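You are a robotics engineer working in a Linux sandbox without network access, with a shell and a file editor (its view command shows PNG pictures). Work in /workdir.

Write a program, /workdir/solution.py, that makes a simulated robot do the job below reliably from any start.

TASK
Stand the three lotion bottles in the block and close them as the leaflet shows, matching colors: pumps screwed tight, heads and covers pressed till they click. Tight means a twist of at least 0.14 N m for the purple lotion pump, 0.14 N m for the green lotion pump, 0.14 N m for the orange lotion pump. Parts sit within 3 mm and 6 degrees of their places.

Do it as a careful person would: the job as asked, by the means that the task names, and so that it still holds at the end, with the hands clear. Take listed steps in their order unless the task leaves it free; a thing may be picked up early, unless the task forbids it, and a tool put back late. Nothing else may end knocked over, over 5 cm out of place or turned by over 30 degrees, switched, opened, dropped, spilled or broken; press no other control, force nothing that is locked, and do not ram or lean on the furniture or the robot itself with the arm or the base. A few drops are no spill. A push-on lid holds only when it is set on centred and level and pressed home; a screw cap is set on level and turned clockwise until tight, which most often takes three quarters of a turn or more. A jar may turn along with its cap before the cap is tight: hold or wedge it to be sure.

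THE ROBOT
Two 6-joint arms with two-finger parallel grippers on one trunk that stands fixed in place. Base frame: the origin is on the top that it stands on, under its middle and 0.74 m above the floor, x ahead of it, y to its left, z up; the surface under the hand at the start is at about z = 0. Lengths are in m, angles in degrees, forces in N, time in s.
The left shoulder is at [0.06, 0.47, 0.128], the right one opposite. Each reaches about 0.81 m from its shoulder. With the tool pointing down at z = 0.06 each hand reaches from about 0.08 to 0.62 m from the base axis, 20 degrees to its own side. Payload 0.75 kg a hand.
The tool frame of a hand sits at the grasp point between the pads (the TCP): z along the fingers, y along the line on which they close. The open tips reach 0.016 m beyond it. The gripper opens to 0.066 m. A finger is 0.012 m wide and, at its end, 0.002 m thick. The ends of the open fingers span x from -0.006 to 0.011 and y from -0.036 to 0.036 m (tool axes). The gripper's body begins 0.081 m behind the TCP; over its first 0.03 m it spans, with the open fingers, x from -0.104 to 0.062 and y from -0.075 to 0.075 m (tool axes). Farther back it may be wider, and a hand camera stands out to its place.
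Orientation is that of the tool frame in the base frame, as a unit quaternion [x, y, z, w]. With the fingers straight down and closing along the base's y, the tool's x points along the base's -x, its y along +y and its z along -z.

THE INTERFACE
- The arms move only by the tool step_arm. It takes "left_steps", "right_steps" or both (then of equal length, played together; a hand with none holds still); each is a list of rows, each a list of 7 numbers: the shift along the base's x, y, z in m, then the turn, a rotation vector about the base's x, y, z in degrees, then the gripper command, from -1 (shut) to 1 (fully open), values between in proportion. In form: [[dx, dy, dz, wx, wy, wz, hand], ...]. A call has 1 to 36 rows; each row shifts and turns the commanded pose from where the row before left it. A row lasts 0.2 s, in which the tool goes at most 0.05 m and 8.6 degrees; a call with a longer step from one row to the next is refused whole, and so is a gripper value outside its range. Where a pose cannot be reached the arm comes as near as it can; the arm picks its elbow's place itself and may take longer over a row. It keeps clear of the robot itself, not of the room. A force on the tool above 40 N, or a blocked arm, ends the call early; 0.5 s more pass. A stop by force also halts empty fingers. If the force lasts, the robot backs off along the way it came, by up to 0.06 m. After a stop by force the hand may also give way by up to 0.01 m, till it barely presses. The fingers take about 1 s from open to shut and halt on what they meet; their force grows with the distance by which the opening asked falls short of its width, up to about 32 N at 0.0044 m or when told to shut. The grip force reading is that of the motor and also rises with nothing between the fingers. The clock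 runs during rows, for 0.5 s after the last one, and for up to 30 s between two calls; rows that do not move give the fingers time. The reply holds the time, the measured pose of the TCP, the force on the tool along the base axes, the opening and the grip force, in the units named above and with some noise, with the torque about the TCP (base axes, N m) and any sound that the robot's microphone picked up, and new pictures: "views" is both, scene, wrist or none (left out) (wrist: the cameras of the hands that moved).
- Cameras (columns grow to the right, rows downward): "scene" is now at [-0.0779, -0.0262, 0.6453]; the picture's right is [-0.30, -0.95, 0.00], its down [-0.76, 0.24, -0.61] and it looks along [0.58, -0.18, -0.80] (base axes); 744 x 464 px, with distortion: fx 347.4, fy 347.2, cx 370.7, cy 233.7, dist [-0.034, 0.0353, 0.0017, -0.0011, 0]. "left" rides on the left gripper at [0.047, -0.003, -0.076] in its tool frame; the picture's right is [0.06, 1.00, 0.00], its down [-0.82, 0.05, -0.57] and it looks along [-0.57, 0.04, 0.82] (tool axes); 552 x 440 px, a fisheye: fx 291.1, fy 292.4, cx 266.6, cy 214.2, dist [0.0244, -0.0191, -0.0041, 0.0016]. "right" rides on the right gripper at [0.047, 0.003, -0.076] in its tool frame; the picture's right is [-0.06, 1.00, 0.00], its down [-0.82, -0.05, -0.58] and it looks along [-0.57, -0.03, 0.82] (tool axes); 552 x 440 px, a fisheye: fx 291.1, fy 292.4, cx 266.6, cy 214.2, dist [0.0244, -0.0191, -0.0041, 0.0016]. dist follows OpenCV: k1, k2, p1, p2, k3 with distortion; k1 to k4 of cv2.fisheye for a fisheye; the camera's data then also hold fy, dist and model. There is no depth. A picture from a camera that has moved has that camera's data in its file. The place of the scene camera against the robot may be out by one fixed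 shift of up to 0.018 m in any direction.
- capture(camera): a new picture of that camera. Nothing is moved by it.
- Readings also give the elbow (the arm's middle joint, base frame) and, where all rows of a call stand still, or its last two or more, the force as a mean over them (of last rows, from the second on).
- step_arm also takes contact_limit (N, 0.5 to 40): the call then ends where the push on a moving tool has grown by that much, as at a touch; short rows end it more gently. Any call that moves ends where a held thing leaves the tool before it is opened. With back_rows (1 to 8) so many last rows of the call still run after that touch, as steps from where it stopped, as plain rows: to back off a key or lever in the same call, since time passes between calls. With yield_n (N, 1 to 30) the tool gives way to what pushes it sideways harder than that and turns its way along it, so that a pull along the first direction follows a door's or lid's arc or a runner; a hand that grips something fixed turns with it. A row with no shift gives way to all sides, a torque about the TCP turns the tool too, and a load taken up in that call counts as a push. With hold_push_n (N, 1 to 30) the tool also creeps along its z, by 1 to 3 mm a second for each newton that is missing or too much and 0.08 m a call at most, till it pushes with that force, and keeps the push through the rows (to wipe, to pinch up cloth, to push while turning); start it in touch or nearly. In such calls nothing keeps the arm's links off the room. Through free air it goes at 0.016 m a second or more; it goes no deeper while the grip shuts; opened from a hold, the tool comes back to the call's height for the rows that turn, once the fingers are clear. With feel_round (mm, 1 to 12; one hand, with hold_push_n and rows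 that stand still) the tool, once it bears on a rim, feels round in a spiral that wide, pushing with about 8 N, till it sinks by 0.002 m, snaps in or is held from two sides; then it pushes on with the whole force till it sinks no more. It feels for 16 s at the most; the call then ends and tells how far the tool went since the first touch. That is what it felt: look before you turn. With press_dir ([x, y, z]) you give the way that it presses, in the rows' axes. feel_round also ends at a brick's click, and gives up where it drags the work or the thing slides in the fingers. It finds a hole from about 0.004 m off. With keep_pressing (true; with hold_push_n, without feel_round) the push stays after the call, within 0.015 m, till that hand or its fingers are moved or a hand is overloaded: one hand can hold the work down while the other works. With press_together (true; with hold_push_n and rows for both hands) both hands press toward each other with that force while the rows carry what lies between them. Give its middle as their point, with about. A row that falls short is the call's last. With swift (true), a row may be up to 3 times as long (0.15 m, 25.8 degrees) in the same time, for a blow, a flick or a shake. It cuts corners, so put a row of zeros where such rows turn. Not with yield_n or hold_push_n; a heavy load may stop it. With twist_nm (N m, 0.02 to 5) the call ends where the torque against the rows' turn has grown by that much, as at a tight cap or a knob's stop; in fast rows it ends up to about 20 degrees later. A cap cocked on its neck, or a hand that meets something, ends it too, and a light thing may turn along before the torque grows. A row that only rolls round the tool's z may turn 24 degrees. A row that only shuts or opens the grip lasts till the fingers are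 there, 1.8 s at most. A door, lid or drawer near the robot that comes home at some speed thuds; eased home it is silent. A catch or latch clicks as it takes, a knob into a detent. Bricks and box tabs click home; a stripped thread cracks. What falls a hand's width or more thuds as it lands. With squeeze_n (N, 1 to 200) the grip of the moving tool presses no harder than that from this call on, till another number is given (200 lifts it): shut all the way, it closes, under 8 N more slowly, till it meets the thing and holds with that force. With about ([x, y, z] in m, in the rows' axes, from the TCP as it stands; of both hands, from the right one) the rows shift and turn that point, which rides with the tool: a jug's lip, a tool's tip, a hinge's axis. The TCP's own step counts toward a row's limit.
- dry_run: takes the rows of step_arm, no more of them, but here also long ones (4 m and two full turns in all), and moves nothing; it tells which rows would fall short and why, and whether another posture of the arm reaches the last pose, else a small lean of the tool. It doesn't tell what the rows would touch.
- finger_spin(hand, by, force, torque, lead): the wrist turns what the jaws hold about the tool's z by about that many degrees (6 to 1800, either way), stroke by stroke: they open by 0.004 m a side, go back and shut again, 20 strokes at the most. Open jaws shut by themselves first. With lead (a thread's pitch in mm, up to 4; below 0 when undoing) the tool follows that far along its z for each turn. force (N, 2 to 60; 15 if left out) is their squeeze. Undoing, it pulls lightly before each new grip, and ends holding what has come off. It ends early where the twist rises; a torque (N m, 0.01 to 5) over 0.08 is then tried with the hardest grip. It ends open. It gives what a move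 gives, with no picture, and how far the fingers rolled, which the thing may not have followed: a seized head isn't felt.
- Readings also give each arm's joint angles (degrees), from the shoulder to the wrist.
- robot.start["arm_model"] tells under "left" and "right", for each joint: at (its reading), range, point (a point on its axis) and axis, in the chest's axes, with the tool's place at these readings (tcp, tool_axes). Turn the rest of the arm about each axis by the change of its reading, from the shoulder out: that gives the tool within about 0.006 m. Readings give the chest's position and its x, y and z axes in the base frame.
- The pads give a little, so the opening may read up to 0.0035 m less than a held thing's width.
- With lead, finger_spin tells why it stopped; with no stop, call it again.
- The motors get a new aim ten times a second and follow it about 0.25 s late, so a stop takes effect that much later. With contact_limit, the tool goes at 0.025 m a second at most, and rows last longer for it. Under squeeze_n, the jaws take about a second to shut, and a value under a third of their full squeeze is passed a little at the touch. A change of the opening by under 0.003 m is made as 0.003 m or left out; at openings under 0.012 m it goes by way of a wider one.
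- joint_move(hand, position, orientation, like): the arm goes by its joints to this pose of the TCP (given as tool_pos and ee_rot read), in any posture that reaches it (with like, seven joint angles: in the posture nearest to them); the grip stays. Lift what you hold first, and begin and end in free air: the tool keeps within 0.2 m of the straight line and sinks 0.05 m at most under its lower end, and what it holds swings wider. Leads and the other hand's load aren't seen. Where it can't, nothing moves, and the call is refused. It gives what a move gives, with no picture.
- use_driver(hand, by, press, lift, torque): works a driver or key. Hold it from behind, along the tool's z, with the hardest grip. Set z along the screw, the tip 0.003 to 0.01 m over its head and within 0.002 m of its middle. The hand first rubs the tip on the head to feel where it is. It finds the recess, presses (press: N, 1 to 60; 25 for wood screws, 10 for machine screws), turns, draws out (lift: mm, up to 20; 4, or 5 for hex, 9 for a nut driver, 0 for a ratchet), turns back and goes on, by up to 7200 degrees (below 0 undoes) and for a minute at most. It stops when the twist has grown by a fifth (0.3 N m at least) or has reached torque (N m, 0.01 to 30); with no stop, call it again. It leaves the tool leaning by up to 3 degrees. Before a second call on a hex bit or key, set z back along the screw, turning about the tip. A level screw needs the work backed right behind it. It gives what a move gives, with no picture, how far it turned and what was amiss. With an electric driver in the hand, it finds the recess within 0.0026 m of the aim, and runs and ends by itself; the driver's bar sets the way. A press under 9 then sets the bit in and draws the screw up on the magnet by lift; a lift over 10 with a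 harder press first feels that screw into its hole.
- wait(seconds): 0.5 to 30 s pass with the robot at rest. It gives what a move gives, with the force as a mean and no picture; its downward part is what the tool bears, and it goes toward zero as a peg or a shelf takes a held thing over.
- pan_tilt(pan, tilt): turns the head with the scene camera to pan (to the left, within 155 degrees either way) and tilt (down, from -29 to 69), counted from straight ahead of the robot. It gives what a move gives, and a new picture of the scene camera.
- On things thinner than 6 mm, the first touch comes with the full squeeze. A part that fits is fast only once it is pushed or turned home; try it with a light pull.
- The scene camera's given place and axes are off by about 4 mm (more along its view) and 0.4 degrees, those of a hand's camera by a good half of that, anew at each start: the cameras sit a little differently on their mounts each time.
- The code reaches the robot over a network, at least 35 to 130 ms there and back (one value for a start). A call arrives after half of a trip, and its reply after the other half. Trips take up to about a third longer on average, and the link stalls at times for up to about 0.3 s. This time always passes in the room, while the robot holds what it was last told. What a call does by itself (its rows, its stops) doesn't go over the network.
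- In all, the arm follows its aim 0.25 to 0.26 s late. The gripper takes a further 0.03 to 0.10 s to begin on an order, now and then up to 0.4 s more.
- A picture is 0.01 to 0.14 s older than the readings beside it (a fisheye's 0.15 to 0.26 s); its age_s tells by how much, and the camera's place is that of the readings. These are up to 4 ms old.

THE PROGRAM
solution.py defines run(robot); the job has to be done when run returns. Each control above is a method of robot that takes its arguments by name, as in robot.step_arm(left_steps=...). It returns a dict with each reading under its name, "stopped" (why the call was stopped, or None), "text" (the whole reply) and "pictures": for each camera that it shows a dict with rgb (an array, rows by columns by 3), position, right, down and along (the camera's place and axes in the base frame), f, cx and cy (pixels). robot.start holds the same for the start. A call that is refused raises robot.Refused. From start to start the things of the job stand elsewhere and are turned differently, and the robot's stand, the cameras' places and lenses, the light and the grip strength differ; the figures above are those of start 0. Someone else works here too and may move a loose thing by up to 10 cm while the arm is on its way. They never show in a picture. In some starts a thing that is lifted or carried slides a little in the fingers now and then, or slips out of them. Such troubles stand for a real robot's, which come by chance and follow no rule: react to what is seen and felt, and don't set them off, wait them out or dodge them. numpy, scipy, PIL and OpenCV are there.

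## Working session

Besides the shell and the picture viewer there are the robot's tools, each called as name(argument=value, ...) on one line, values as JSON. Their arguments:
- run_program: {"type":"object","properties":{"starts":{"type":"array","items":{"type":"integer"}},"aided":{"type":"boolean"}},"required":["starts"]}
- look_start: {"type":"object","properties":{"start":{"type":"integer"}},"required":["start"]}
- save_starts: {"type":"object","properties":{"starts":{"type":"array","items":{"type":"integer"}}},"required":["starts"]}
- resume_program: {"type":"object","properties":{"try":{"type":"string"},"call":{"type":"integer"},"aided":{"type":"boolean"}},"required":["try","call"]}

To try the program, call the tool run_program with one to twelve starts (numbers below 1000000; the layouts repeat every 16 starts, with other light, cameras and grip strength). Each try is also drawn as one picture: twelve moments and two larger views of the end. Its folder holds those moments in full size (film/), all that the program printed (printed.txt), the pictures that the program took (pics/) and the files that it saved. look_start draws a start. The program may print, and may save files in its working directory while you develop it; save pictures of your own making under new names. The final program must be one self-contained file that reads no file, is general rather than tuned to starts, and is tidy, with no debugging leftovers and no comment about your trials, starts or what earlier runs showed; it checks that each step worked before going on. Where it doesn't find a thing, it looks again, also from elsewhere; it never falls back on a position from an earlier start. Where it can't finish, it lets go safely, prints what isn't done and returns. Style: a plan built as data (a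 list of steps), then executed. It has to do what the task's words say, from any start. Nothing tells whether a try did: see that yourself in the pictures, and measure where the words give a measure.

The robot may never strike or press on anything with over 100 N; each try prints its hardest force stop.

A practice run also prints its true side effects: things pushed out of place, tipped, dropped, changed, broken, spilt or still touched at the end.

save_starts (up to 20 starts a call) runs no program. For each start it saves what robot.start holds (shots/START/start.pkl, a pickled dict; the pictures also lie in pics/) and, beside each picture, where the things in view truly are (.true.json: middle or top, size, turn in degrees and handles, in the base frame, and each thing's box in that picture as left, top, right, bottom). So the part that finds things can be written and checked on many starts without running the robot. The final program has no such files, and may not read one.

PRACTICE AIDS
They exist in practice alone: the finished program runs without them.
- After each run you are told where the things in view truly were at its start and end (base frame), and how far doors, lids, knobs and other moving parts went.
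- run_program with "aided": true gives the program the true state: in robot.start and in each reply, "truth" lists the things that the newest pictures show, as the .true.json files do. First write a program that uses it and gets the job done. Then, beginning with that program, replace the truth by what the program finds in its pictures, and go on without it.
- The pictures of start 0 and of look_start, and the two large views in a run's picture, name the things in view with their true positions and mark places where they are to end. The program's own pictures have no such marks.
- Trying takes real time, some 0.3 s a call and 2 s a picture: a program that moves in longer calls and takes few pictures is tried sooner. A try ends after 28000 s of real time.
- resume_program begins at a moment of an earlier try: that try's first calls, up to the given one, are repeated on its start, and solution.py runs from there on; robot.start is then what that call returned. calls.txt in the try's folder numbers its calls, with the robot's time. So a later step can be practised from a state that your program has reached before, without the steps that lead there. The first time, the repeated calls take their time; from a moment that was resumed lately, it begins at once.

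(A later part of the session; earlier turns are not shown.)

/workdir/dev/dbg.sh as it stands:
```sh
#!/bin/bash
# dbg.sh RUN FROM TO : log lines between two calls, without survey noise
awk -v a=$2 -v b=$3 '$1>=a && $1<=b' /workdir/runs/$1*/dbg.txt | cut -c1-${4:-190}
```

View /workdir/runs/023_start0/film.png

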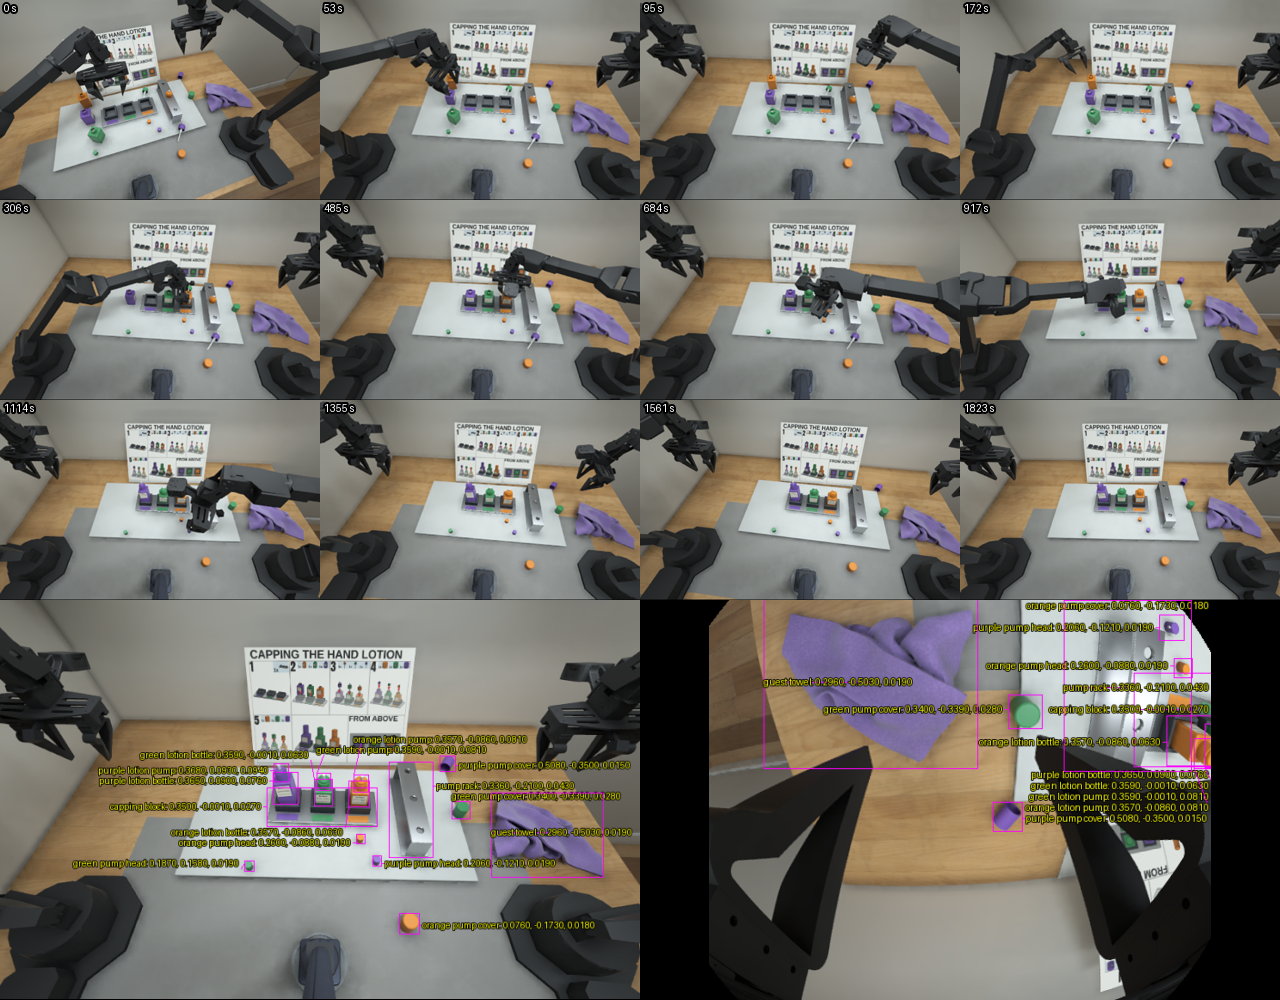

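```bash
cd /workdir && dev/dbg.sh 023_start0 132 274; dev/dbg.sh 023_start0 317 368 | grep -v confirm
```

```text
132    look 1 bl 223/239 bo 38/38 ra 77/92 stray [0.0 -0.1 0.0][-0.0 -0.0 -0.0]
132 refit purple bottle q0.54 [-0.4 -0.2 0.4][0.2 0.1 -0.2]
132 t376 ===== place orange pump
132 route orange pump right lean -0 w30 o48 c0.00  -> seat
133    travel left [300.0 420.0 250.0] [0.4 -0.6 -0.7][-0.1 0.1 -0.2]
134    travel right [343.4 -206.7 145.6] [-0.3 -2.2 -0.8][-0.2 0.5 -0.4]
135    look 1 bl 31/34 bo 56/57 ra 47/55 stray [0.1 0.2 -0.1][0.0 -0.0 0.0]
135 refit orange pump q0.69 [0.0 -0.0 0.1][0.0 0.0 -0.2]
136    move [1.4 1.9 -1.5][-0.2 -0.1 0.5] [1.1, -0.1, 2.5]
137    settle 1 [-0.7 0.4 -0.9][-0.0 -0.1 0.1]
138    move [-0.9 0.9 -1.2][-0.2 0.4 -0.1] [0.2, 0.3, 1.7]
139    settle 1 [0.6 0.6 -0.7][0.2 0.2 -0.0]
141    move [0.1 -0.3 -2.6][-0.2 -0.1 -0.2] [0.7, -0.3, -2.8]
142    look 1 bl 38/40 bo 56/56 ra 43/47 stray [0.1 0.1 0.0][0.0 -0.0 0.0]
142 hold orange pump q0.54 tool axes [-0.1 0.0 0.3][-0.0 -0.3 -0.0] w28.4
142 hold orange pump q0.55 tool axes [-0.2 0.0 0.5][-0.0 -0.2 -0.0] w28.4
143    travel right [361.2 -91.4 194.6] [-0.2 -1.4 0.7][-0.1 0.1 -0.2]
144    look 1 bl 167/170 bo 56/56 ra 28/36 stray [0.1 -0.0 0.1][0.0 -0.0 0.0]
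144 hold orange pump q0.50 tool axes [-0.1 0.1 0.4][-0.1 0.1 -0.0] w28.4
144 hold orange pump q0.50 tool axes [-0.2 0.1 0.7][-0.1 0.2 -0.0] w28.4
144 release lean -0 c0.00 q [49.5 24.5 61.6 4.7 95.2 -1.7]
144 refit orange bottle q0.61 [0.6 -0.4 -0.0][0.0 0.0 -0.0]
145    move [-0.3 0.3 -2.4][0.1 0.1 -0.1] [1.5, 1.0, 2.9]
146    move [0.2 0.2 -2.5][-0.1 0.2 0.5] [1.3, 0.0, 1.7]
146    settle 0 [0.2 0.2 -1.5][-0.1 0.2 0.5]
147    move [-0.2 -0.3 0.7][-0.3 -0.1 0.0] [2.7, 3.6, 0.7]
150 t430 felt orange pump 0 [0.2 1.1 -0.7][1.2 -0.8 0.8] F [-3.8, -0.8, 10.4] T [-0.19, 0.1, -0.02] heard None | None
152    move [-0.2 -1.5 -2.5][-0.1 0.5 -0.3] [-0.6, 1.1, -2.7]
153    look 1 bl 156/160 bo 61/62 ra 31/36 stray [0.0 -0.1 -0.0][-0.0 -0.0 -0.0]
153 refit orange pump q0.60 [0.2 0.2 1.8][-0.0 0.0 0.0]
153 t435 ===== screw orange pump
154    travel right [356.6 -93.3 166.8] [0.6 0.5 4.3][0.3 -0.2 -0.0]
155    look 1 bl 156/156 bo 33/33 ra 39/41 stray [0.0 -0.2 0.0][-0.0 0.0 0.0]
155 refit orange pump q0.53 [0.9 0.3 -0.1][-0.0 0.0 0.0]
156    move [0.1 1.4 -0.9][-0.2 0.3 0.1] [1.3, 0.7, 1.2]
156    settle 0 [0.1 1.4 -0.9][-0.2 0.3 0.1]
157    move [-0.2 0.8 -3.0][-0.1 0.2 0.2] [0.8, 0.0, 1.9]
157    settle 0 [-0.2 0.8 -1.0][-0.1 0.2 0.2]
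159 t456 stroke orange pump 240 [0.4 0.3 -1.1][0.0 0.6 0.5] F [5.1, 5.5, -1.9] T [-0.12, 0.09, 0.03] heard None | None
162    settle 1 [0.1 -0.6 -0.8][-0.3 0.2 -0.4]
164 t476 stroke orange pump 240 [0.7 1.2 3.2][-0.1 0.4 0.6] F [3.1, 3.1, -2.6] T [0.06, -0.16, 0.03] heard None | None
171    settle 5 [0.1 0.2 -1.4][0.0 -0.2 -0.1]
173 t496 stroke orange pump 60 [-0.7 0.7 5.6][-0.6 -0.8 -0.5] F [1.5, 1.8, -0.1] T [-0.06, 0.09, 0.01] heard None | stopped in row 9 (right hand): the torque grew by the amount asked; the co
177    settle 2 [0.1 -0.1 -1.0][0.2 -0.1 0.4]
179 t506 stroke orange pump 7 [-1.0 0.2 -0.5][-0.1 0.0 2.9] F [2.0, 2.1, 2.6] T [-0.08, 0.08, -0.23] heard None | stopped in row 3 (right hand): the torque grew by the amount asked; the comm
182    move [-1.3 -1.7 -3.1][-0.1 0.0 0.5] [-0.2, 0.0, -2.4]
183    look 1 bl 140/144 bo 27/27 ra 36/40 stray [0.0 -0.0 0.1][0.0 0.0 0.0]
183 refit orange pump q0.59 [0.0 -0.1 0.4][0.0 -0.1 0.0]
183 t512 ===== place green pump
183 route green pump right lean 32 w30 o42 c0.52  -> seat
184    travel right [475.5 -133.5 77.8] [-0.8 0.2 3.0][0.0 0.2 0.1]
185    look 1 bl 21/33 bo 44/45 ra 7/14 stray [0.2 0.0 0.1][0.0 0.0 -0.0]
185 refit green pump q0.92 [0.0 1.4 0.2][-0.4 -0.8 -0.4]
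186    move [2.1 -0.9 -3.5][0.1 0.5 -0.4] [7.9, 4.0, 0.2]
188    settle 2 [-0.1 -0.3 -1.2][-0.3 -0.1 -0.1]
189    move [-0.5 -1.3 -1.1][-0.1 0.1 0.2] [7.0, 3.7, -0.8]
190    settle 1 [-0.1 0.4 -0.8][0.2 -0.2 -0.0]
192    move [-0.1 0.8 -1.1][-0.3 0.4 -0.0] [-1.5, 0.3, -2.1]
193    look 1 bl 7/11 bo 29/29 ra 7/13 stray [0.0 -0.0 0.1][0.0 0.0 -0.0]
193 hold green pump q0.86 tool axes [-0.5 0.3 0.0][-0.1 0.3 -0.2] w29.2
194    travel right [350.9 -5.2 187.9] [1.0 -1.4 2.0][-0.1 -0.3 -0.0]
195    look 1 bl 91/91 bo 24/25 ra 49/50 stray [-0.0 -0.0 0.0][-0.0 -0.0 0.0]
195 hold green pump q0.69 tool axes [-0.7 0.3 0.3][-0.0 0.2 -0.0] w29.2
195 release lean -60 c0.63 q [74.6 40.2 54.6 -55.0 95.3 -81.8]
195 refit green bottle q0.73 [0.6 -0.7 0.0][-0.1 0.0 0.0]
196    move [0.7 1.2 -2.5][-0.2 -0.3 0.1] [-0.1, 2.9, 2.2]
197    move [-0.6 -0.0 -0.1][0.1 0.0 -0.2] [-0.1, 1.3, 0.8]
197    settle 0 [-0.6 -0.0 0.9][0.1 0.0 -0.2]
198    move [-0.4 0.2 -3.9][-0.6 0.2 0.1] [0.4, -1.1, 2.2]
200 t569 felt green pump 0 [-1.0 3.2 -1.7][-0.9 -0.6 -1.2] F [0.2, -6.4, 3.7] T [-0.1, -0.06, -0.06] heard None | None
202    move [-0.3 0.1 0.3][0.3 0.0 0.5] [-1.4, -7.5, -1.4]
203    look 1 bl 103/104 bo 40/41 ra 65/71 stray [0.0 0.0 0.1][-0.0 0.0 0.0]
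203 refit green pump q0.70 [-0.1 -0.1 -0.6][0.2 0.1 0.0]
203 t574 ===== screw green pump
204    travel right [356.1 -8.5 164.4] [-3.2 1.8 -0.0][0.1 -0.2 1.1]
205    look 1 bl 181/185 bo 24/24 ra 44/50 stray [-0.1 -0.2 0.1][-0.0 0.0 0.0]
205 refit green pump q0.54 [-1.0 0.4 0.1][-0.0 -0.0 0.1]
206    move [0.3 -0.4 -2.0][-0.3 0.4 -0.1] [5.7, 8.3, 2.3]
206    settle 0 [0.3 -0.4 -2.0][-0.3 0.4 -0.1]
207    move [1.1 0.4 -2.1][-0.3 0.3 -0.2] [5.9, 7.3, 1.2]
212    settle 5 [0.4 0.6 -1.3][-0.1 0.1 -0.1]
214 t600 stroke green pump 240 [2.2 1.0 -2.0][-0.2 0.8 0.4] F [3.6, 5.3, -2.0] T [0.03, -0.05, 0.04] heard None | None
221    settle 5 [0.3 -0.7 -4.6][-0.3 0.1 0.1]
223 t619 stroke green pump 7 [-0.0 0.4 -2.9][-0.2 0.0 -2.1] F [0.6, 0.7, 1.5] T [-0.12, 0.12, -0.09] heard None | stopped in row 3 (right hand): the torque grew by the amount asked; the comm
226    settle 1 [-0.6 -0.4 -1.4][-0.2 0.2 0.1]
228 t632 stroke green pump 240 [1.9 -0.7 -1.2][0.2 -0.3 -0.0] F [5.0, 7.5, 0.4] T [0.01, 0.02, 0.0] heard None | None
235    settle 5 [0.1 -0.4 -1.7][0.0 0.2 -0.3]
237 t652 stroke green pump 37 [-0.4 0.1 -0.4][0.4 0.4 -0.3] F [1.0, 2.2, 1.9] T [-0.13, 0.03, -0.25] heard None | stopped in row 7 (right hand): the torque grew by the amount asked; the comm
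244    settle 5 [0.1 -1.0 -2.5][-0.2 0.3 -0.1]
246 t665 stroke green pump 7 [-0.9 0.2 1.0][-0.0 -0.3 -3.5] F [-0.2, -2.1, -2.1] T [0.1, 0.0, -0.03] heard None | stopped in row 3 (right hand): the torque grew by the amount asked; the comm
249    move [-1.5 -1.7 -1.3][-0.3 0.0 0.1] [-5.2, -7.4, -3.5]
250    look 1 bl 163/168 bo 22/22 ra 48/51 stray [-0.0 -0.2 0.0][-0.0 0.0 0.0]
250 refit green pump q0.55 [-0.0 -0.2 0.4][0.0 -0.0 0.0]
250 t672 ===== place purple pump
250 route purple pump right lean 21 w30 o48 c0.09  -> [230.0 90.0 25.4] up0
252    travel right [171.1 -205.0 82.3] [2.0 1.0 -5.8][0.3 -0.2 0.1]
253    look 1 bl 30/34 bo 28/31 ra 10/19 stray [0.0 0.2 0.1][0.0 -0.0 0.0]
253 refit purple pump q0.86 [2.9 2.3 0.1][0.1 0.1 -0.0]
254    move [-0.5 0.8 -2.0][-0.5 0.1 0.2] [0.4, 1.4, 2.3]
254    settle 0 [-0.5 0.8 -2.0][-0.5 0.1 0.2]
255    move [1.4 -1.2 -1.8][-0.0 0.1 -0.2] [0.2, 0.9, 2.3]
256    settle 1 [0.2 -0.3 -0.1][-0.1 -0.3 0.4]
258    move [-1.1 -1.9 -2.0][0.0 0.0 -0.2] [0.7, 0.3, -2.7]
259    look 1 bl 28/32 bo 27/27 ra 2/10 stray [-0.1 0.1 0.0][0.0 -0.0 -0.0]
259 hold purple pump q0.80 tool axes [-0.2 -0.1 -0.4][-0.0 -0.2 -0.0] w29.2
260    travel right [229.4 89.2 70.0] [-1.0 0.4 2.0][0.3 -0.3 0.0]
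261    look 1 bl 75/84 bo 26/26 stray [-0.0 0.1 0.0][-0.0 0.0 0.0]
261 hold purple pump q0.79 tool axes [0.6 0.1 -0.3][-0.0 -0.3 -0.1] w29.2
261 release lean 22 c0.04 q [73.9 33.6 73.0 -3.4 52.2 18.2]
262    move [0.6 -0.7 -0.6][0.1 -0.2 0.0] [-1.5, -5.9, -1.6]
263    move [-0.4 0.7 -1.4][-0.0 0.2 0.5] [0.0, 0.6, 1.7]
268    settle 5 [-0.5 0.7 0.9][0.2 0.1 -0.1]
269    move [0.3 0.6 0.9][-0.1 -0.1 0.1] [-1.2, -1.9, 6.3]
271    move [0.6 -0.8 -2.6][-0.2 -0.1 -0.2] [1.7, 5.1, -1.6]
272    look 1 bl 74/83 bo 36/36 stray [-0.0 0.1 -0.0][-0.0 0.0 0.0]
272 refit purple pump q0.08 [-0.4 -1.6 -0.0][0.0 -0.0 0.9]
272    trouble in execute : the purple pump is not where it should be
273    move [0.1 -0.7 -2.3][-0.4 0.2 -0.1] [0.8, 4.1, -0.6]
274    travel right [300.0 -420.0 250.0] [-1.3 0.7 0.6][0.1 -0.3 0.2]
317    travel right [300.0 -420.0 250.0] [0.3 -0.8 0.4][-0.3 0.3 0.4]
317 ##### surveyed
317 t855 ===== place purple pump
317 route purple pump left lean 53 w30 o48 c0.58  -> seat
318    travel left [257.1 127.1 63.9] [-0.5 0.1 0.1][0.2 0.2 0.3]
319    look 1 bl 161/174 bo 33/34 ra 0/3 stray [0.2 -0.0 0.2][-0.0 -0.0 0.0]
319 refit purple pump q0.85 [0.8 -0.1 0.2][-0.1 0.0 1.1]
320    move [-0.6 0.1 -0.6][-0.1 -0.1 -0.6] [-2.6, 3.1, 1.2]
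320    settle 0 [-0.6 0.1 -0.6][-0.1 -0.1 -0.6]
321    move [-0.8 0.9 -0.8][0.5 0.5 -0.0] [-1.1, 2.5, 0.3]
322    settle 1 [0.2 -0.6 -1.2][0.1 0.1 0.1]
324    move [-0.5 -0.0 -0.1][-0.0 0.2 0.2] [-0.4, -0.3, -2.3]
325    look 1 bl 126/154 bo 24/25 ra 8/16 stray [0.0 -0.1 0.1][-0.0 -0.0 0.0]
325 hold purple pump q0.93 tool axes [0.1 0.1 0.0][0.1 0.0 0.1] w28.4
326    travel left [352.1 72.5 190.6] [0.1 0.8 0.9][0.1 -0.5 0.5]
327    look 1 bl 75/75 bo 72/72 stray [0.0 -0.1 -0.1][-0.0 -0.0 0.0]
327 hold purple pump q0.47 tool axes [-0.8 -0.1 0.3][-0.1 -0.3 -0.1] w28.4
327 hold purple pump q0.56 tool axes [-0.1 -0.0 6.7][-0.0 11.0 0.0] w28.4
327 release lean -38 c0.34 q [70.9 29.3 64.2 -43.8 91.9 -81.0]
327 refit purple bottle q0.27 [-0.1 -0.1 0.0][0.0 -0.0 0.0]
328    move [-0.5 -0.1 -0.7][0.1 -0.2 -0.3] [-0.5, -0.9, 2.0]
329    move [0.9 -0.8 -4.4][0.6 0.4 -0.1] [0.1, -1.7, 2.1]
333    settle 4 [-0.2 0.1 -1.1][0.0 0.1 0.1]
334    move [-0.1 -0.8 0.0][-0.0 0.2 0.2] [0.0, -1.5, 1.5]
337 t919 felt purple pump 0 [1.0 -0.4 2.3][-0.1 -1.4 -1.2] F [1.3, -6.9, 9.5] T [0.11, -0.09, 0.02] heard None | None
339    move [0.9 1.3 -1.7][-0.1 0.2 0.1] [1.2, -1.2, -1.6]
340    look 1 bl 117/119 bo 67/67 stray [0.1 -0.3 -0.1][-0.0 -0.0 -0.0]
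340 refit purple pump q0.76 [-0.1 -0.1 0.0][0.3 -0.1 -0.0]
340 t924 ===== screw purple pump
342    travel left [360.4 77.9 165.0] [-1.9 -0.4 0.7][-0.2 -0.4 -0.1]
343    look 1 bl 104/110 bo 59/59 stray [-0.0 0.2 -0.1][0.0 0.0 -0.0]
343 refit purple pump q0.66 [-0.4 0.5 0.1][0.0 -0.0 -0.0]
344    move [-0.1 -0.0 0.3][0.0 -0.1 0.2] [-0.4, 0.7, 1.4]
344    settle 0 [-0.1 -0.0 0.3][0.0 -0.1 0.2]
345    move [0.7 -0.7 -1.4][0.3 0.3 -0.0] [0.8, -1.0, 1.3]
345    settle 0 [0.7 -0.7 0.6][0.3 0.3 -0.0]
347 t949 stroke purple pump 240 [-0.2 -0.9 0.4][-0.5 -0.2 0.3] F [1.9, -4.7, -2.2] T [0.0, -0.03, 0.03] heard None | None
353    settle 4 [0.3 -0.0 -0.8][0.2 0.2 0.5]
355 t973 stroke purple pump 240 [0.2 -1.0 -1.9][-0.3 -0.1 0.1] F [4.7, -7.4, -0.2] T [-0.03, -0.01, -0.01] heard None | None
362    settle 5 [1.2 -0.7 -0.9][-0.1 -0.2 -0.0]
363    trouble in execute : the left arm was stopped: stopped in row 2 (left hand): the held thing left the tool; the commanded pose is now the measured one
364    move [1.7 1.1 -8.4][0.8 0.5 0.2] [0.6, -0.2, -2.5]
365    travel left [300.0 420.0 250.0] [1.8 1.0 0.3][0.2 -0.1 0.3]
368    travel left [236.8 253.1 220.0] [0.9 -0.8 -1.3][0.4 0.3 -0.0]
```

```bash
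cd /workdir && ls && wc -l src/* && cat build.sh
```

```text
__pycache__
build.sh
dev
exp
mkexp.sh
pics
runs
shots
solution.py
src
start0
tmp
  140 src/a_math.py
  177 src/b_camera.py
  315 src/c_fixtures.py
  304 src/d_parts.py
  144 src/e_arm.py
  368 src/f_plan.py
  500 src/g_steps.py
 1948 total
#!/bin/bash
# build.sh [final]
cd /workdir; cat src/[a-g]_*.py > solution.py
[ "$1" = final ] || cat dev/notes.py dev/tail.py >> solution.py
python3 -m py_compile solution.py && wc -l solution.py
```

```bash
cd /workdir && cat src/g_steps.py
```

```text
# ---------------------------------------------------------------- the job

@dataclass
class Seat:
    """Where a kind of part ends, and how it gets there. All heights but the first count from that place."""
    height: float  # of its origin over the pocket's floor
    loose: float  # where it rests before it is fastened
    entry: float  # where it can catch on a rim
    clear: float  # where it is free of what is below
    lean: float  # the most that the hand may lean, in degrees
    push: float  # the force with which it is set on
    base: str  # the part that it goes on


SEATS = {"bottle": Seat(0.035, 0.0, 0.0238, 0.038, 46, 5, None),
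         "pump": Seat(0.07955, 0.005, 0.01475, 0.085, 61, 5, "bottle"),
         "head": Seat(0.1093, 0.002, 0.0065, 0.026, 46, 14, "pump"),
         "cover": Seat(0.1058, 0.002, 0.006, 0.042, 46, 14, "head")}
RECIPE = (("bottle", ("place",)), ("pump", ("place", "screw")), ("head", ("place", "press")), ("cover", ("place", "press")))
PITCH, TWIST, MOST_PRESS = 0.003, 0.2, 32
TRIES, ROUNDS = 6, 8

PARK = (0.30, 0.42, 0.25, 0, 0)
SURVEY = np.array([(0.22, 0.28, 0.22, -25, 0), (0.36, 0.36, 0.19, -90, 12), (0.47, 0.27, 0.19, -140, -12),
                   (0.42, 0.12, 0.19, -175, -15), (0.40, 0.16, 0.19, -15, -8), (0.25, 0.04, 0.19, 35, -10),
                   (0.30, 0.14, 0.20, 75, -10), (0.12, 0.16, 0.20, 80, 0), (0.15, 0.12, 0.21, -75, 10),
                   (0.25, 0.26, 0.20, -178, -5)])
UNSEEN = box((0.3, 0, 0), (0.32, 0.45, 0.145))


def mirrored(hand, x, y, z, yaw, lean):
    """A tool pose given for the left arm, for either arm."""
    return pose((x, -SIDE[hand] * y, z), downward(-SIDE[hand] * yaw * DEG, lean * DEG))


@dataclass
class Hold:
    """A part in a hand; `grip` is its pose in the tool's axes."""
    arm: Arm
    part: Part
    grip: np.ndarray
    width: float


@dataclass
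class Step:
    action: str
    part: Part


class Job:
    def __init__(self, robot):
        self.link, self.calibration = Link(robot), Calibration()
        self.arms = {hand: Arm(self.link, hand, self.calibration) for hand in HANDS}
        self.parts = {(colour, kind): Part(colour, kind) for kind in SHAPES for colour in COLOURS}
        self.hold, self.chance = None, np.random.default_rng(0)

    # ------------------------------------------------------------ what stands where

    def other(self, arm):
        return next(a for a in self.arms.values() if a is not arm)

    def base(self, part):
        return self.parts.get((part.colour, SEATS[part.kind].base))

    def seat_pose(self, part, above=0.0):
        return self.calibration.place("block") @ pose(POCKETS[part.colour] + (SEATS[part.kind].height + above) * Z)

    def seat(self, part):
        seat = SEATS[part.kind]
        return Site(self.seat_pose(part, seat.loose), np.array([(seat.clear - seat.loose) * Z]), seat.lean * DEG, True)

    def over_seat(self, part):
        """How high the part stands over its final place; infinite if it is anywhere else."""
        if part.T is None:
            return np.inf
        miss = inv(self.seat_pose(part)) @ part.T
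        straight = miss[2, 2] > np.cos(9 * DEG) and (part.shape.round or miss[0, 0] > np.cos(6 * DEG))
        return miss[2, 3] if straight and norm(miss[:2, 3]) < 0.004 and miss[2, 3] > -0.004 else np.inf

    def is_set_on(self, part):
        seat = SEATS[part.kind]
        return self.over_seat(part) < (seat.loose + seat.entry) / 2

    def part_solids(self, *without):
        return [s for part in self.parts.values() if part not in without for s in part.solids]

    def solids(self, *without):
        return self.calibration.solids() + self.part_solids(*without)

    def planner(self, part, extra=()):
        obstacles = [*self.calibration.solids(["block", "rack", "leaflet"]), *self.part_solids(part), *STAND, *WALLS, *extra]
        parked = {hand: arm_solids(other, mirrored(other, *PARK)) for hand, other in zip(HANDS, HANDS[::-1])}
        return Planner(self.calibration, part, obstacles, parked, self.chance if part.failures else None)

    # ------------------------------------------------------------ moving and looking

    def travel(self, arm, T, extra=()):
        """Takes the hand, with what it holds, through free air to T."""
        balls, held = hand_balls(round(max(arm.opening, arm.width), 3)), []
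        if self.hold and self.hold.arm is arm:
            held, own = [self.hold.part], self.hold.part.shape.balls
            balls = np.vstack([balls, np.c_[carry(self.hold.grip, own[:, :3]), own[:, 3]]])
        other = self.other(arm)
        solids = [TABLE, *STAND, *WALLS, *self.solids(*held), *arm_solids(other.hand, other.pose), *extra]
        for margin in (0.022, 0.014, 0.008) if np.isfinite(arm.joints(T)).all() else ():
            path = free_path(arm, arm.joints(T), balls, solids, self.chance, margin)
            if path is not None:
                return arm.follow(path)
        raise Trouble(f"the {arm.hand} arm has no free way")

    def park(self, arm, extra=()):
        T = mirrored(arm.hand, *PARK)
        if norm(arm.pose[:3, 3] - T[:3, 3]) > 0.03:
            arm.opening = min(arm.opening, arm.width)
            self.travel(arm, T, extra)

    def call_in(self, hand):
        """The arm of this hand, with the other one out of its way."""
        self.park(self.other(self.arms[hand]))
        return self.arms[hand]

    def look(self, arm):
        """Takes a picture with the arm's camera and refines the calibration by it."""
        view = View(arm.hand, arm.play(still=2, views="wrist")["pictures"][arm.hand], arm.q)
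        view.T = self.calibration.camera(view)
        view.mask_fingers(arm.pose, arm.width)
        view.screens = arm_solids(self.other(arm).hand, self.other(arm).pose)
        if self.hold:
            self.hold.part.T = arm.pose @ self.hold.grip
        self.calibration.drift(arm.hand)
        view.met = self.calibration.update(view, self.part_solids())
        view.to_arm = self.calibration.camera(view) @ inv(view.T)
        self.calibration.balance(view)
        for part in self.parts.values():
            if part.done:
                part.T = self.seat_pose(part)
        return view

    def watch(self, arm):
        """Takes a picture, in which block and rack have to be where they were."""
        view = self.look(arm)
        for name in ("block", "rack"):
            if len(view.met[name]) >= 40 and view.met[name].mean() < 0.25:
                raise Trouble(f"the {name} is not where it was")
        return view

    def refit(self, part, view, prior):
        """Corrects the part's pose by a picture; the part has to be there if that place is in plain sight."""
        solids = self.solids(part)
        T, quality = fit(part, part.T, [view], solids, prior)
        self.note("refit", part, T, quality)
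        if quality > 0.33:
            part.T = T
        elif (outline(part, part.T, view, solids)[:, 9:11] == 0).all(1).sum() >= 12:
            raise Trouble(f"the {part} is not where it should be")

    def check_hold(self, view):
        """Measures how the part sits in the fingers. Returns how far it has slid, at its ends."""
        hold, part = self.hold, self.hold.part
        if abs(hold.arm.width + 0.001 - hold.width) > 0.004:
            raise Trouble(f"the {part} is not in the fingers")
        tool, pads, solids = inv(view.to_arm) @ hold.arm.pose, pose((PAD_MIDDLE, 0, 0.01)), self.solids(part)

        def fit_from(slide, turn, shift):
            prior = spread((1, turn, 1), (shift, 0.0006, shift), tool[:3, :3])
            return fit(part, tool @ pads @ slide @ inv(pads) @ hold.grip, [view], solids, prior)

        T, quality = fit_from(np.eye(4), 3, 0.002)
        self.note("hold", part, T, quality, tool @ hold.grip)
        if quality < 0.55:
            slides = [pose(shift, rot(Y * turn * DEG)) for turn in (0, -12, 12, -25, 25, -45, 45, -70, 70)
                      for shift in 0.006 * np.array([0 * Z, Z, X, -X])]
            slid, better = max((fit_from(slide, 6, 0.003) for slide in slides), key=lambda f: f[1])
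            self.note("hold", part, slid, better, tool @ hold.grip)
            T = slid if better > max(quality + 0.15, 0.42) else T if quality > 0.3 else tool @ hold.grip
        ends = np.outer([part.shape.bottom, part.shape.top], Z)
        before, hold.grip = hold.grip, inv(tool) @ T
        return norm(carry(hold.grip, ends) - carry(before, ends)).max()

    def look_at(self, part, side):
        hand, tool = self.planner(part).viewpoint(side)
        arm = self.call_in(hand)
        arm.opening = FULL_OPENING
        self.travel(arm, tool)
        return self.look(arm)

    def survey(self, anew):
        """Looks over the whole table with the head, then with each hand; `anew` shifts the viewpoints."""
        for arm in self.arms.values():
            self.park(arm, [UNSEEN])
        pan = 4 + anew * self.chance.uniform(-4, 4)
        overview = View("scene", self.link.call("pan_tilt", pan=pan, tilt=54)["pictures"]["scene"])
        self.calibration.balance(overview)
        for name in FIXTURES:
            if not self.calibration.confirm_fixture(overview, name) and not self.calibration.find_fixture(overview, name):
                raise Trouble(f"the {name} was not found")
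        views = [overview]
        for arm in self.arms.values():
            arm.opening = FULL_OPENING
            for stop in SURVEY + anew * self.chance.uniform(-1, 1, SURVEY.shape) * [0.025, 0.04, 0, 12, 4]:
                with contextlib.suppress(Trouble):
                    self.travel(arm, mirrored(arm.hand, *stop), [UNSEEN])
                    views.append(self.look(arm))
            self.park(arm, [UNSEEN])
        for view in views:
            self.calibration.update(view, keep=False)
            self.calibration.balance(view)
        self.find(self.review(views), views)

    def review(self, views):
        """Confirms the parts that are known, from the top of each bottle down. Returns the others."""
        lost = []
        for colour in COLOURS:
            capped = False
            for part in (self.parts[colour, kind] for kind in reversed(SHAPES)):
                if not (capped and part.done) and not self.confirm(part, views):
                    part.T, part.done = None, False
                    lost.append(part)
                capped |= self.is_set_on(part)
        return lost

    def confirm(self, part, views):
        """Whether the part is still about where it was last; refines its pose."""
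        if part.T is None:
            return False
        solids = self.solids(part)
        T, quality = fit(part, part.T, best_views(part.middle, views, solids, 6), solids, spread(8, 0.006))
        self.note("confirm", part, T, quality)
        part.T = T
        part.done &= self.is_set_on(part)
        return quality > (0.4 if part.done else 0.5)

    def find(self, parts, views):
        """Searches for the parts, and looks closely at those whose label or open end is in doubt."""
        find_parts({part: self.seat_pose(part, SEATS[part.kind].loose) for part in parts}, views, self.solids())
        for part in (p for p in parts if p.T is not None):
            faces = [-Z, Z] if part.shape.round else [-X, X, -Y, Y]
            for side in [part.T[:3, :3] @ face for face in faces]:
                if orient(part, views, self.solids(part)) < 0.6 and side[2] > -0.5:
                    with contextlib.suppress(Trouble):
                        views.append(self.look_at(part, side))
            self.note("found", part, part.T, part.quality, orient(part, views, self.solids(part)))

    # ------------------------------------------------------------ handling

    def reach_for(self, arm, part, tool, opening):
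        """Brings the open hand around the part, correcting by a last look. Returns the correction."""
        arm.opening = opening
        self.travel(arm, withdrawn(part.shape, tool))
        view, before = self.watch(arm), part.T
        self.refit(part, view, spread((0.7, 0.7, 5) if part.upright else (2, 2, 5), (0.003, 0.003, 0.001)))
        correction = view.to_arm @ part.T @ inv(before)
        near, tool = withdrawn(part.shape, correction @ tool, 0.6), correction @ tool
        arm.move(near)
        arm.settle(near, 0.0015, 0.003, 2)
        arm.move(withdrawn(part.shape, tool, 0.04), 0.005)
        arm.settle(tool, 0.001, 0.0012)
        return correction

    def grip(self, arm, part, width):
        arm.set_jaws(0, squeeze_n=part.shape.squeeze)
        if abs(arm.width + 0.001 - width) > 0.003:
            raise Trouble(f"the fingers did not close on the {part} as they should")

    def pick(self, part, site, grasp):
        arm = self.call_in(grasp.hand)
        part.T = site.T
        self.reach_for(arm, part, grasp.tool, grasp.opening)
        self.grip(arm, part, grasp.width)
        tool = arm.pose
        grip = inv(tool) @ part.T
        grip[1, 3] -= carry(grip, grip[:3, 2] @ (PAD_MIDDLE * X + 0.01 * Z - grip[:3, 3]) * Z)[1]
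        self.hold = Hold(arm, part, grip, grasp.width)
        for shift in site.way_out:
            arm.move(shifted(tool, shift), 0.006)
        self.check_hold(self.look(arm))

    def carry_to(self, site):
        """Takes the held part to above a site. Returns how to leave it there, and the view from above."""
        hold = self.hold
        for _ in range(3):
            release = self.planner(hold.part).release(hold, site)
            if not np.isfinite(release.cost):
                break
            placed = release.tool @ hold.grip
            self.travel(hold.arm, shifted(release.tool, site.way_out[-1]))
            view = self.watch(hold.arm)
            if self.check_hold(view) < 0.005:
                release.tool = placed @ inv(hold.grip)
                return release, view
        raise Trouble(f"the {hold.part} sits badly in the fingers")

    def lower(self, arm, tool, above):
        """Goes straight down to a height over a tool pose, and arrives there going down."""
        arm.move(pose((*tool[:2, 3], arm.pose[2, 3] - 0.003), tool[:3, :3]), 0.003)
        arm.move(shifted(tool, (above + 0.006) * Z), 0.006)
        arm.settle(shifted(tool, (above + 0.005) * Z), 0.0006, 0.0015)
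        arm.move(shifted(tool, above * Z), 0.002)

    def let_go(self, opening):
        """Opens the hand, draws it back and sees where the part has come to rest."""
        arm, part = self.hold.arm, self.hold.part
        part.T, tool = arm.pose @ self.hold.grip, arm.pose
        arm.set_jaws(opening)
        self.hold = None
        arm.move(withdrawn(part.shape, tool))
        return self.look(arm)

    def set_down(self, site):
        part = self.hold.part
        release, _ = self.carry_to(site)
        self.lower(self.hold.arm, release.tool, 0.0)
        placed = release.tool @ self.hold.grip
        view = self.let_go(release.opening)
        part.T = placed
        self.refit(part, view, spread((2, 2, 8), (0.006, 0.006, 0.001)))

    def set_on(self, site):
        """Puts the held part into its pocket, or onto the part below it, feeling for the fit."""
        arm, part = self.hold.arm, self.hold.part
        seat, base, snaps = SEATS[part.kind], self.base(part), self.link.snaps
        for _ in range(3):
            release, view = self.carry_to(site)
            target = self.seat_pose(part, seat.loose)
            if base:
                self.refit(base, view, spread(0.5, (0.001, 0.001, 0.0005)))
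                target = shifted(target, (base.middle - self.seat_pose(base)[:3, 3]) * [1, 1, 0])
            tool = view.to_arm @ target @ inv(site.T) @ release.tool
            self.lower(arm, tool, seat.entry - seat.loose + 0.002)
            reply = arm.push(seat.push, feel_round=3)
            clicked = self.link.snaps > snaps
            self.note("felt", part, arm.pose, 0, tool, reply)
            if clicked or arm.pose[2, 3] - tool[2, 3] < (seat.entry - seat.loose) / 2:
                break
            arm.move(shifted(arm.pose, site.way_out[-1] - (seat.entry - seat.loose) * Z), 0.006)
        else:
            raise Trouble(f"the {part} does not go in")
        view = self.let_go(release.opening)
        part.T = self.seat_pose(part, 0 if clicked else seat.loose)
        self.refit(part, view, spread(2, (0.001, 0.001, 0.006)))
        if not self.is_set_on(part):
            raise Trouble(f"the {part} does not sit right")
        part.done = clicked or base is None

    def recover(self):
        """Sets down what a hand holds, and takes both hands out of the way."""
        hold = self.hold
        if hold and hold.arm.width > 0.002:
            with contextlib.suppress(Trouble):
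                self.put_away(hold)
        self.hold = None
        for arm in self.arms.values():
            with contextlib.suppress(Trouble):
                if arm.opening == 0 and arm.width > 0.002:
                    arm.set_jaws(min(arm.width + 0.012, FULL_OPENING))
                if arm.pose[2, 3] < 0.17:
                    arm.move(arm.pose @ pose(-0.04 * Z))

    def put_away(self, hold):
        planner = self.planner(hold.part)
        release = min((planner.release(hold, site) for site in planner.stations()), key=lambda r: r.cost, default=None)
        if release is None or not np.isfinite(release.cost):
            raise Trouble(f"there is no room for the {hold.part}")
        self.travel(hold.arm, shifted(release.tool, 0.035 * Z))
        hold.arm.move(release.tool, 0.003, may_stop=True)
        self.let_go(release.opening)

    # ------------------------------------------------------------ the steps of the plan

    def set_aside(self, part):
        """Moves a part to a free spot while it can still be reached."""
        start, grasp, site = self.planner(part).route(self.seat(part), direct=False)
        self.pick(part, start, grasp)
        self.set_down(site)

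    def place(self, part):
        for _ in range(5):
            if self.is_set_on(part):
                part.done |= part.kind == "bottle"
                return
            start, grasp, site = self.planner(part).route(self.seat(part))
            self.pick(part, start, grasp)
            (self.set_on if site.seat else self.set_down)(site)
        raise Trouble(f"the {part} did not get to its place")

    def screw(self, part):
        """Turns the pump clockwise, stroke by stroke, until it resists twice with the full twist."""
        hand, tools = self.planner(part).stroke()
        arm, width = self.call_in(hand), part.shape.grips[0][2]
        middle = part.middle
        tools[:, :3, 3] += carry(self.reach_for(arm, part, tools[0], width + 0.016), middle) - middle
        room, turned, resisted = self.over_seat(part), 0.0, False
        angles = np.arange(len(tools)) * (ANGLES[1] - ANGLES[0])
        while turned < 7 * np.pi:
            path = tools.copy()
            path[:, 2, 3] -= np.minimum(PITCH * (turned + angles) / (2 * np.pi), max(room, 0))
            self.grip(arm, part, width)
            reply = arm.trace(path[1:], may_stop=True, twist_nm=TWIST)
            reached = norm(arm.pose[:3, 0] - path[:, :3, 0]).argmin()
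            turned += angles[reached]
            self.note("stroke", part, arm.pose, angles[reached] / DEG, path[reached], reply)
            arm.set_jaws(width + 0.016)
            path[:, 2, 3] = path[reached, 2, 3]
            arm.trace(path[reached::-1])
            if resisted and reply["stopped"] and angles[reached] < 30 * DEG:
                break
            resisted = bool(reply["stopped"])
            arm.settle(path[0], 0.0008, 0.0015)
        arm.move(withdrawn(part.shape, path[0]))
        part.T = self.seat_pose(part)
        self.refit(part, self.look(arm), spread(1, (0.0007, 0.0007, 0.006)))
        if not resisted or self.over_seat(part) > 0.0025:
            raise Trouble(f"the {part} is not screwed down")
        part.done = True

    def press(self, part):
        """Presses on the part with shut fingers, harder each time, until it clicks."""
        if part.done:
            return
        site = Site(pose(part.middle), np.array([0.02 * Z]), 31 * DEG, True)
        tips = np.array([grasp_pose((part.shape.top + 0.001, 0), 0, lean) for lean in ANGLES[20:29]])
        grasp = self.planner(part).choose(site, (site.T @ about_axis(part.shape) @ tips[:, None]).reshape(-1, 4, 4), 0)
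        if not np.isfinite(grasp.cost):
            raise Trouble(f"no hand can press the {part}")
        arm, snaps = self.call_in(grasp.hand), self.link.snaps
        arm.opening = 0
        self.travel(arm, shifted(grasp.tool, 0.025 * Z))
        self.lower(arm, grasp.tool, 0.002)
        for force in (15, 23, MOST_PRESS):
            if self.link.snaps == snaps:
                self.note("press", part, arm.pose, force, grasp.tool, arm.push(force, 12))
        arm.move(shifted(arm.pose, 0.04 * Z))
        arm.set_jaws(FULL_OPENING)
        self.refit(part, self.look(arm), spread(1, (0.0007, 0.0007, 0.006)))
        if self.link.snaps == snaps and self.over_seat(part) > 0.0012:
            raise Trouble(f"the {part} did not click")
        part.done = True

    def note(self, *things):
        pass

    # ------------------------------------------------------------ the plan

    def in_the_way(self):
        """The loose parts that will be much harder to take once the bottles stand in the block."""
        bottles = [p for p in self.parts.values() if p.kind == "bottle" and not p.done]
        standing = [s.placed(self.seat_pose(p)) for p in bottles for s in p.shape.solids]
        near = [p for p in self.parts.values() if p.kind != "bottle" and not p.done and p.T is not None
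                and any(s.distance(p.middle) < 0.1 for s in standing)]
        return [p for p in near if self.planner(p, standing).difficulty > max(self.planner(p).difficulty + 0.4, 0.9)]

    def is_due(self, part):
        """Whether the part is still to be done, and neither it nor a part below it has been given up."""
        base = self.base(part)
        return not part.done and part.failures < TRIES and (base is None or base.done or self.is_due(base))

    def plan(self):
        """The steps that are left, in the leaflet's order; within a kind, the easiest part goes first."""
        steps = [Step("set_aside", part) for part in self.in_the_way() if part.failures < 2]
        for kind, actions in RECIPE:
            parts = [p for p in self.parts.values() if p.kind == kind and self.is_due(p)]
            parts.sort(key=lambda p: (p.failures, 9 if p.T is None else self.planner(p).difficulty))
            steps += [Step(action, part) for part in parts for action in actions]
        return steps

    def execute(self, steps):
        for step in steps:
            try:
                if step.part.T is None:
                    raise Trouble(f"the {step.part} was not found")
                self.note("step", step.part, step.action)
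                getattr(self, step.action)(step.part)
            except Trouble:
                step.part.failures += 1
                raise

    def work(self):
        """Looks, plans and acts until a last look shows that nothing is left to do."""
        for attempt in range(ROUNDS):
            try:
                self.survey(anew=attempt > 0)
                steps = self.plan()
                if not steps:
                    break
                self.execute(steps)
            except Trouble as trouble:
                print(f"Looking again: {trouble}.")
                self.recover()
        for arm in self.arms.values():
            with contextlib.suppress(Trouble):
                self.park(arm)
        left = [str(part) for part in self.parts.values() if not part.done]
        print("Not done: " + ", ".join(left) + "." if left else "All three bottles are closed.")


def run(robot):
    Job(robot).work()
```

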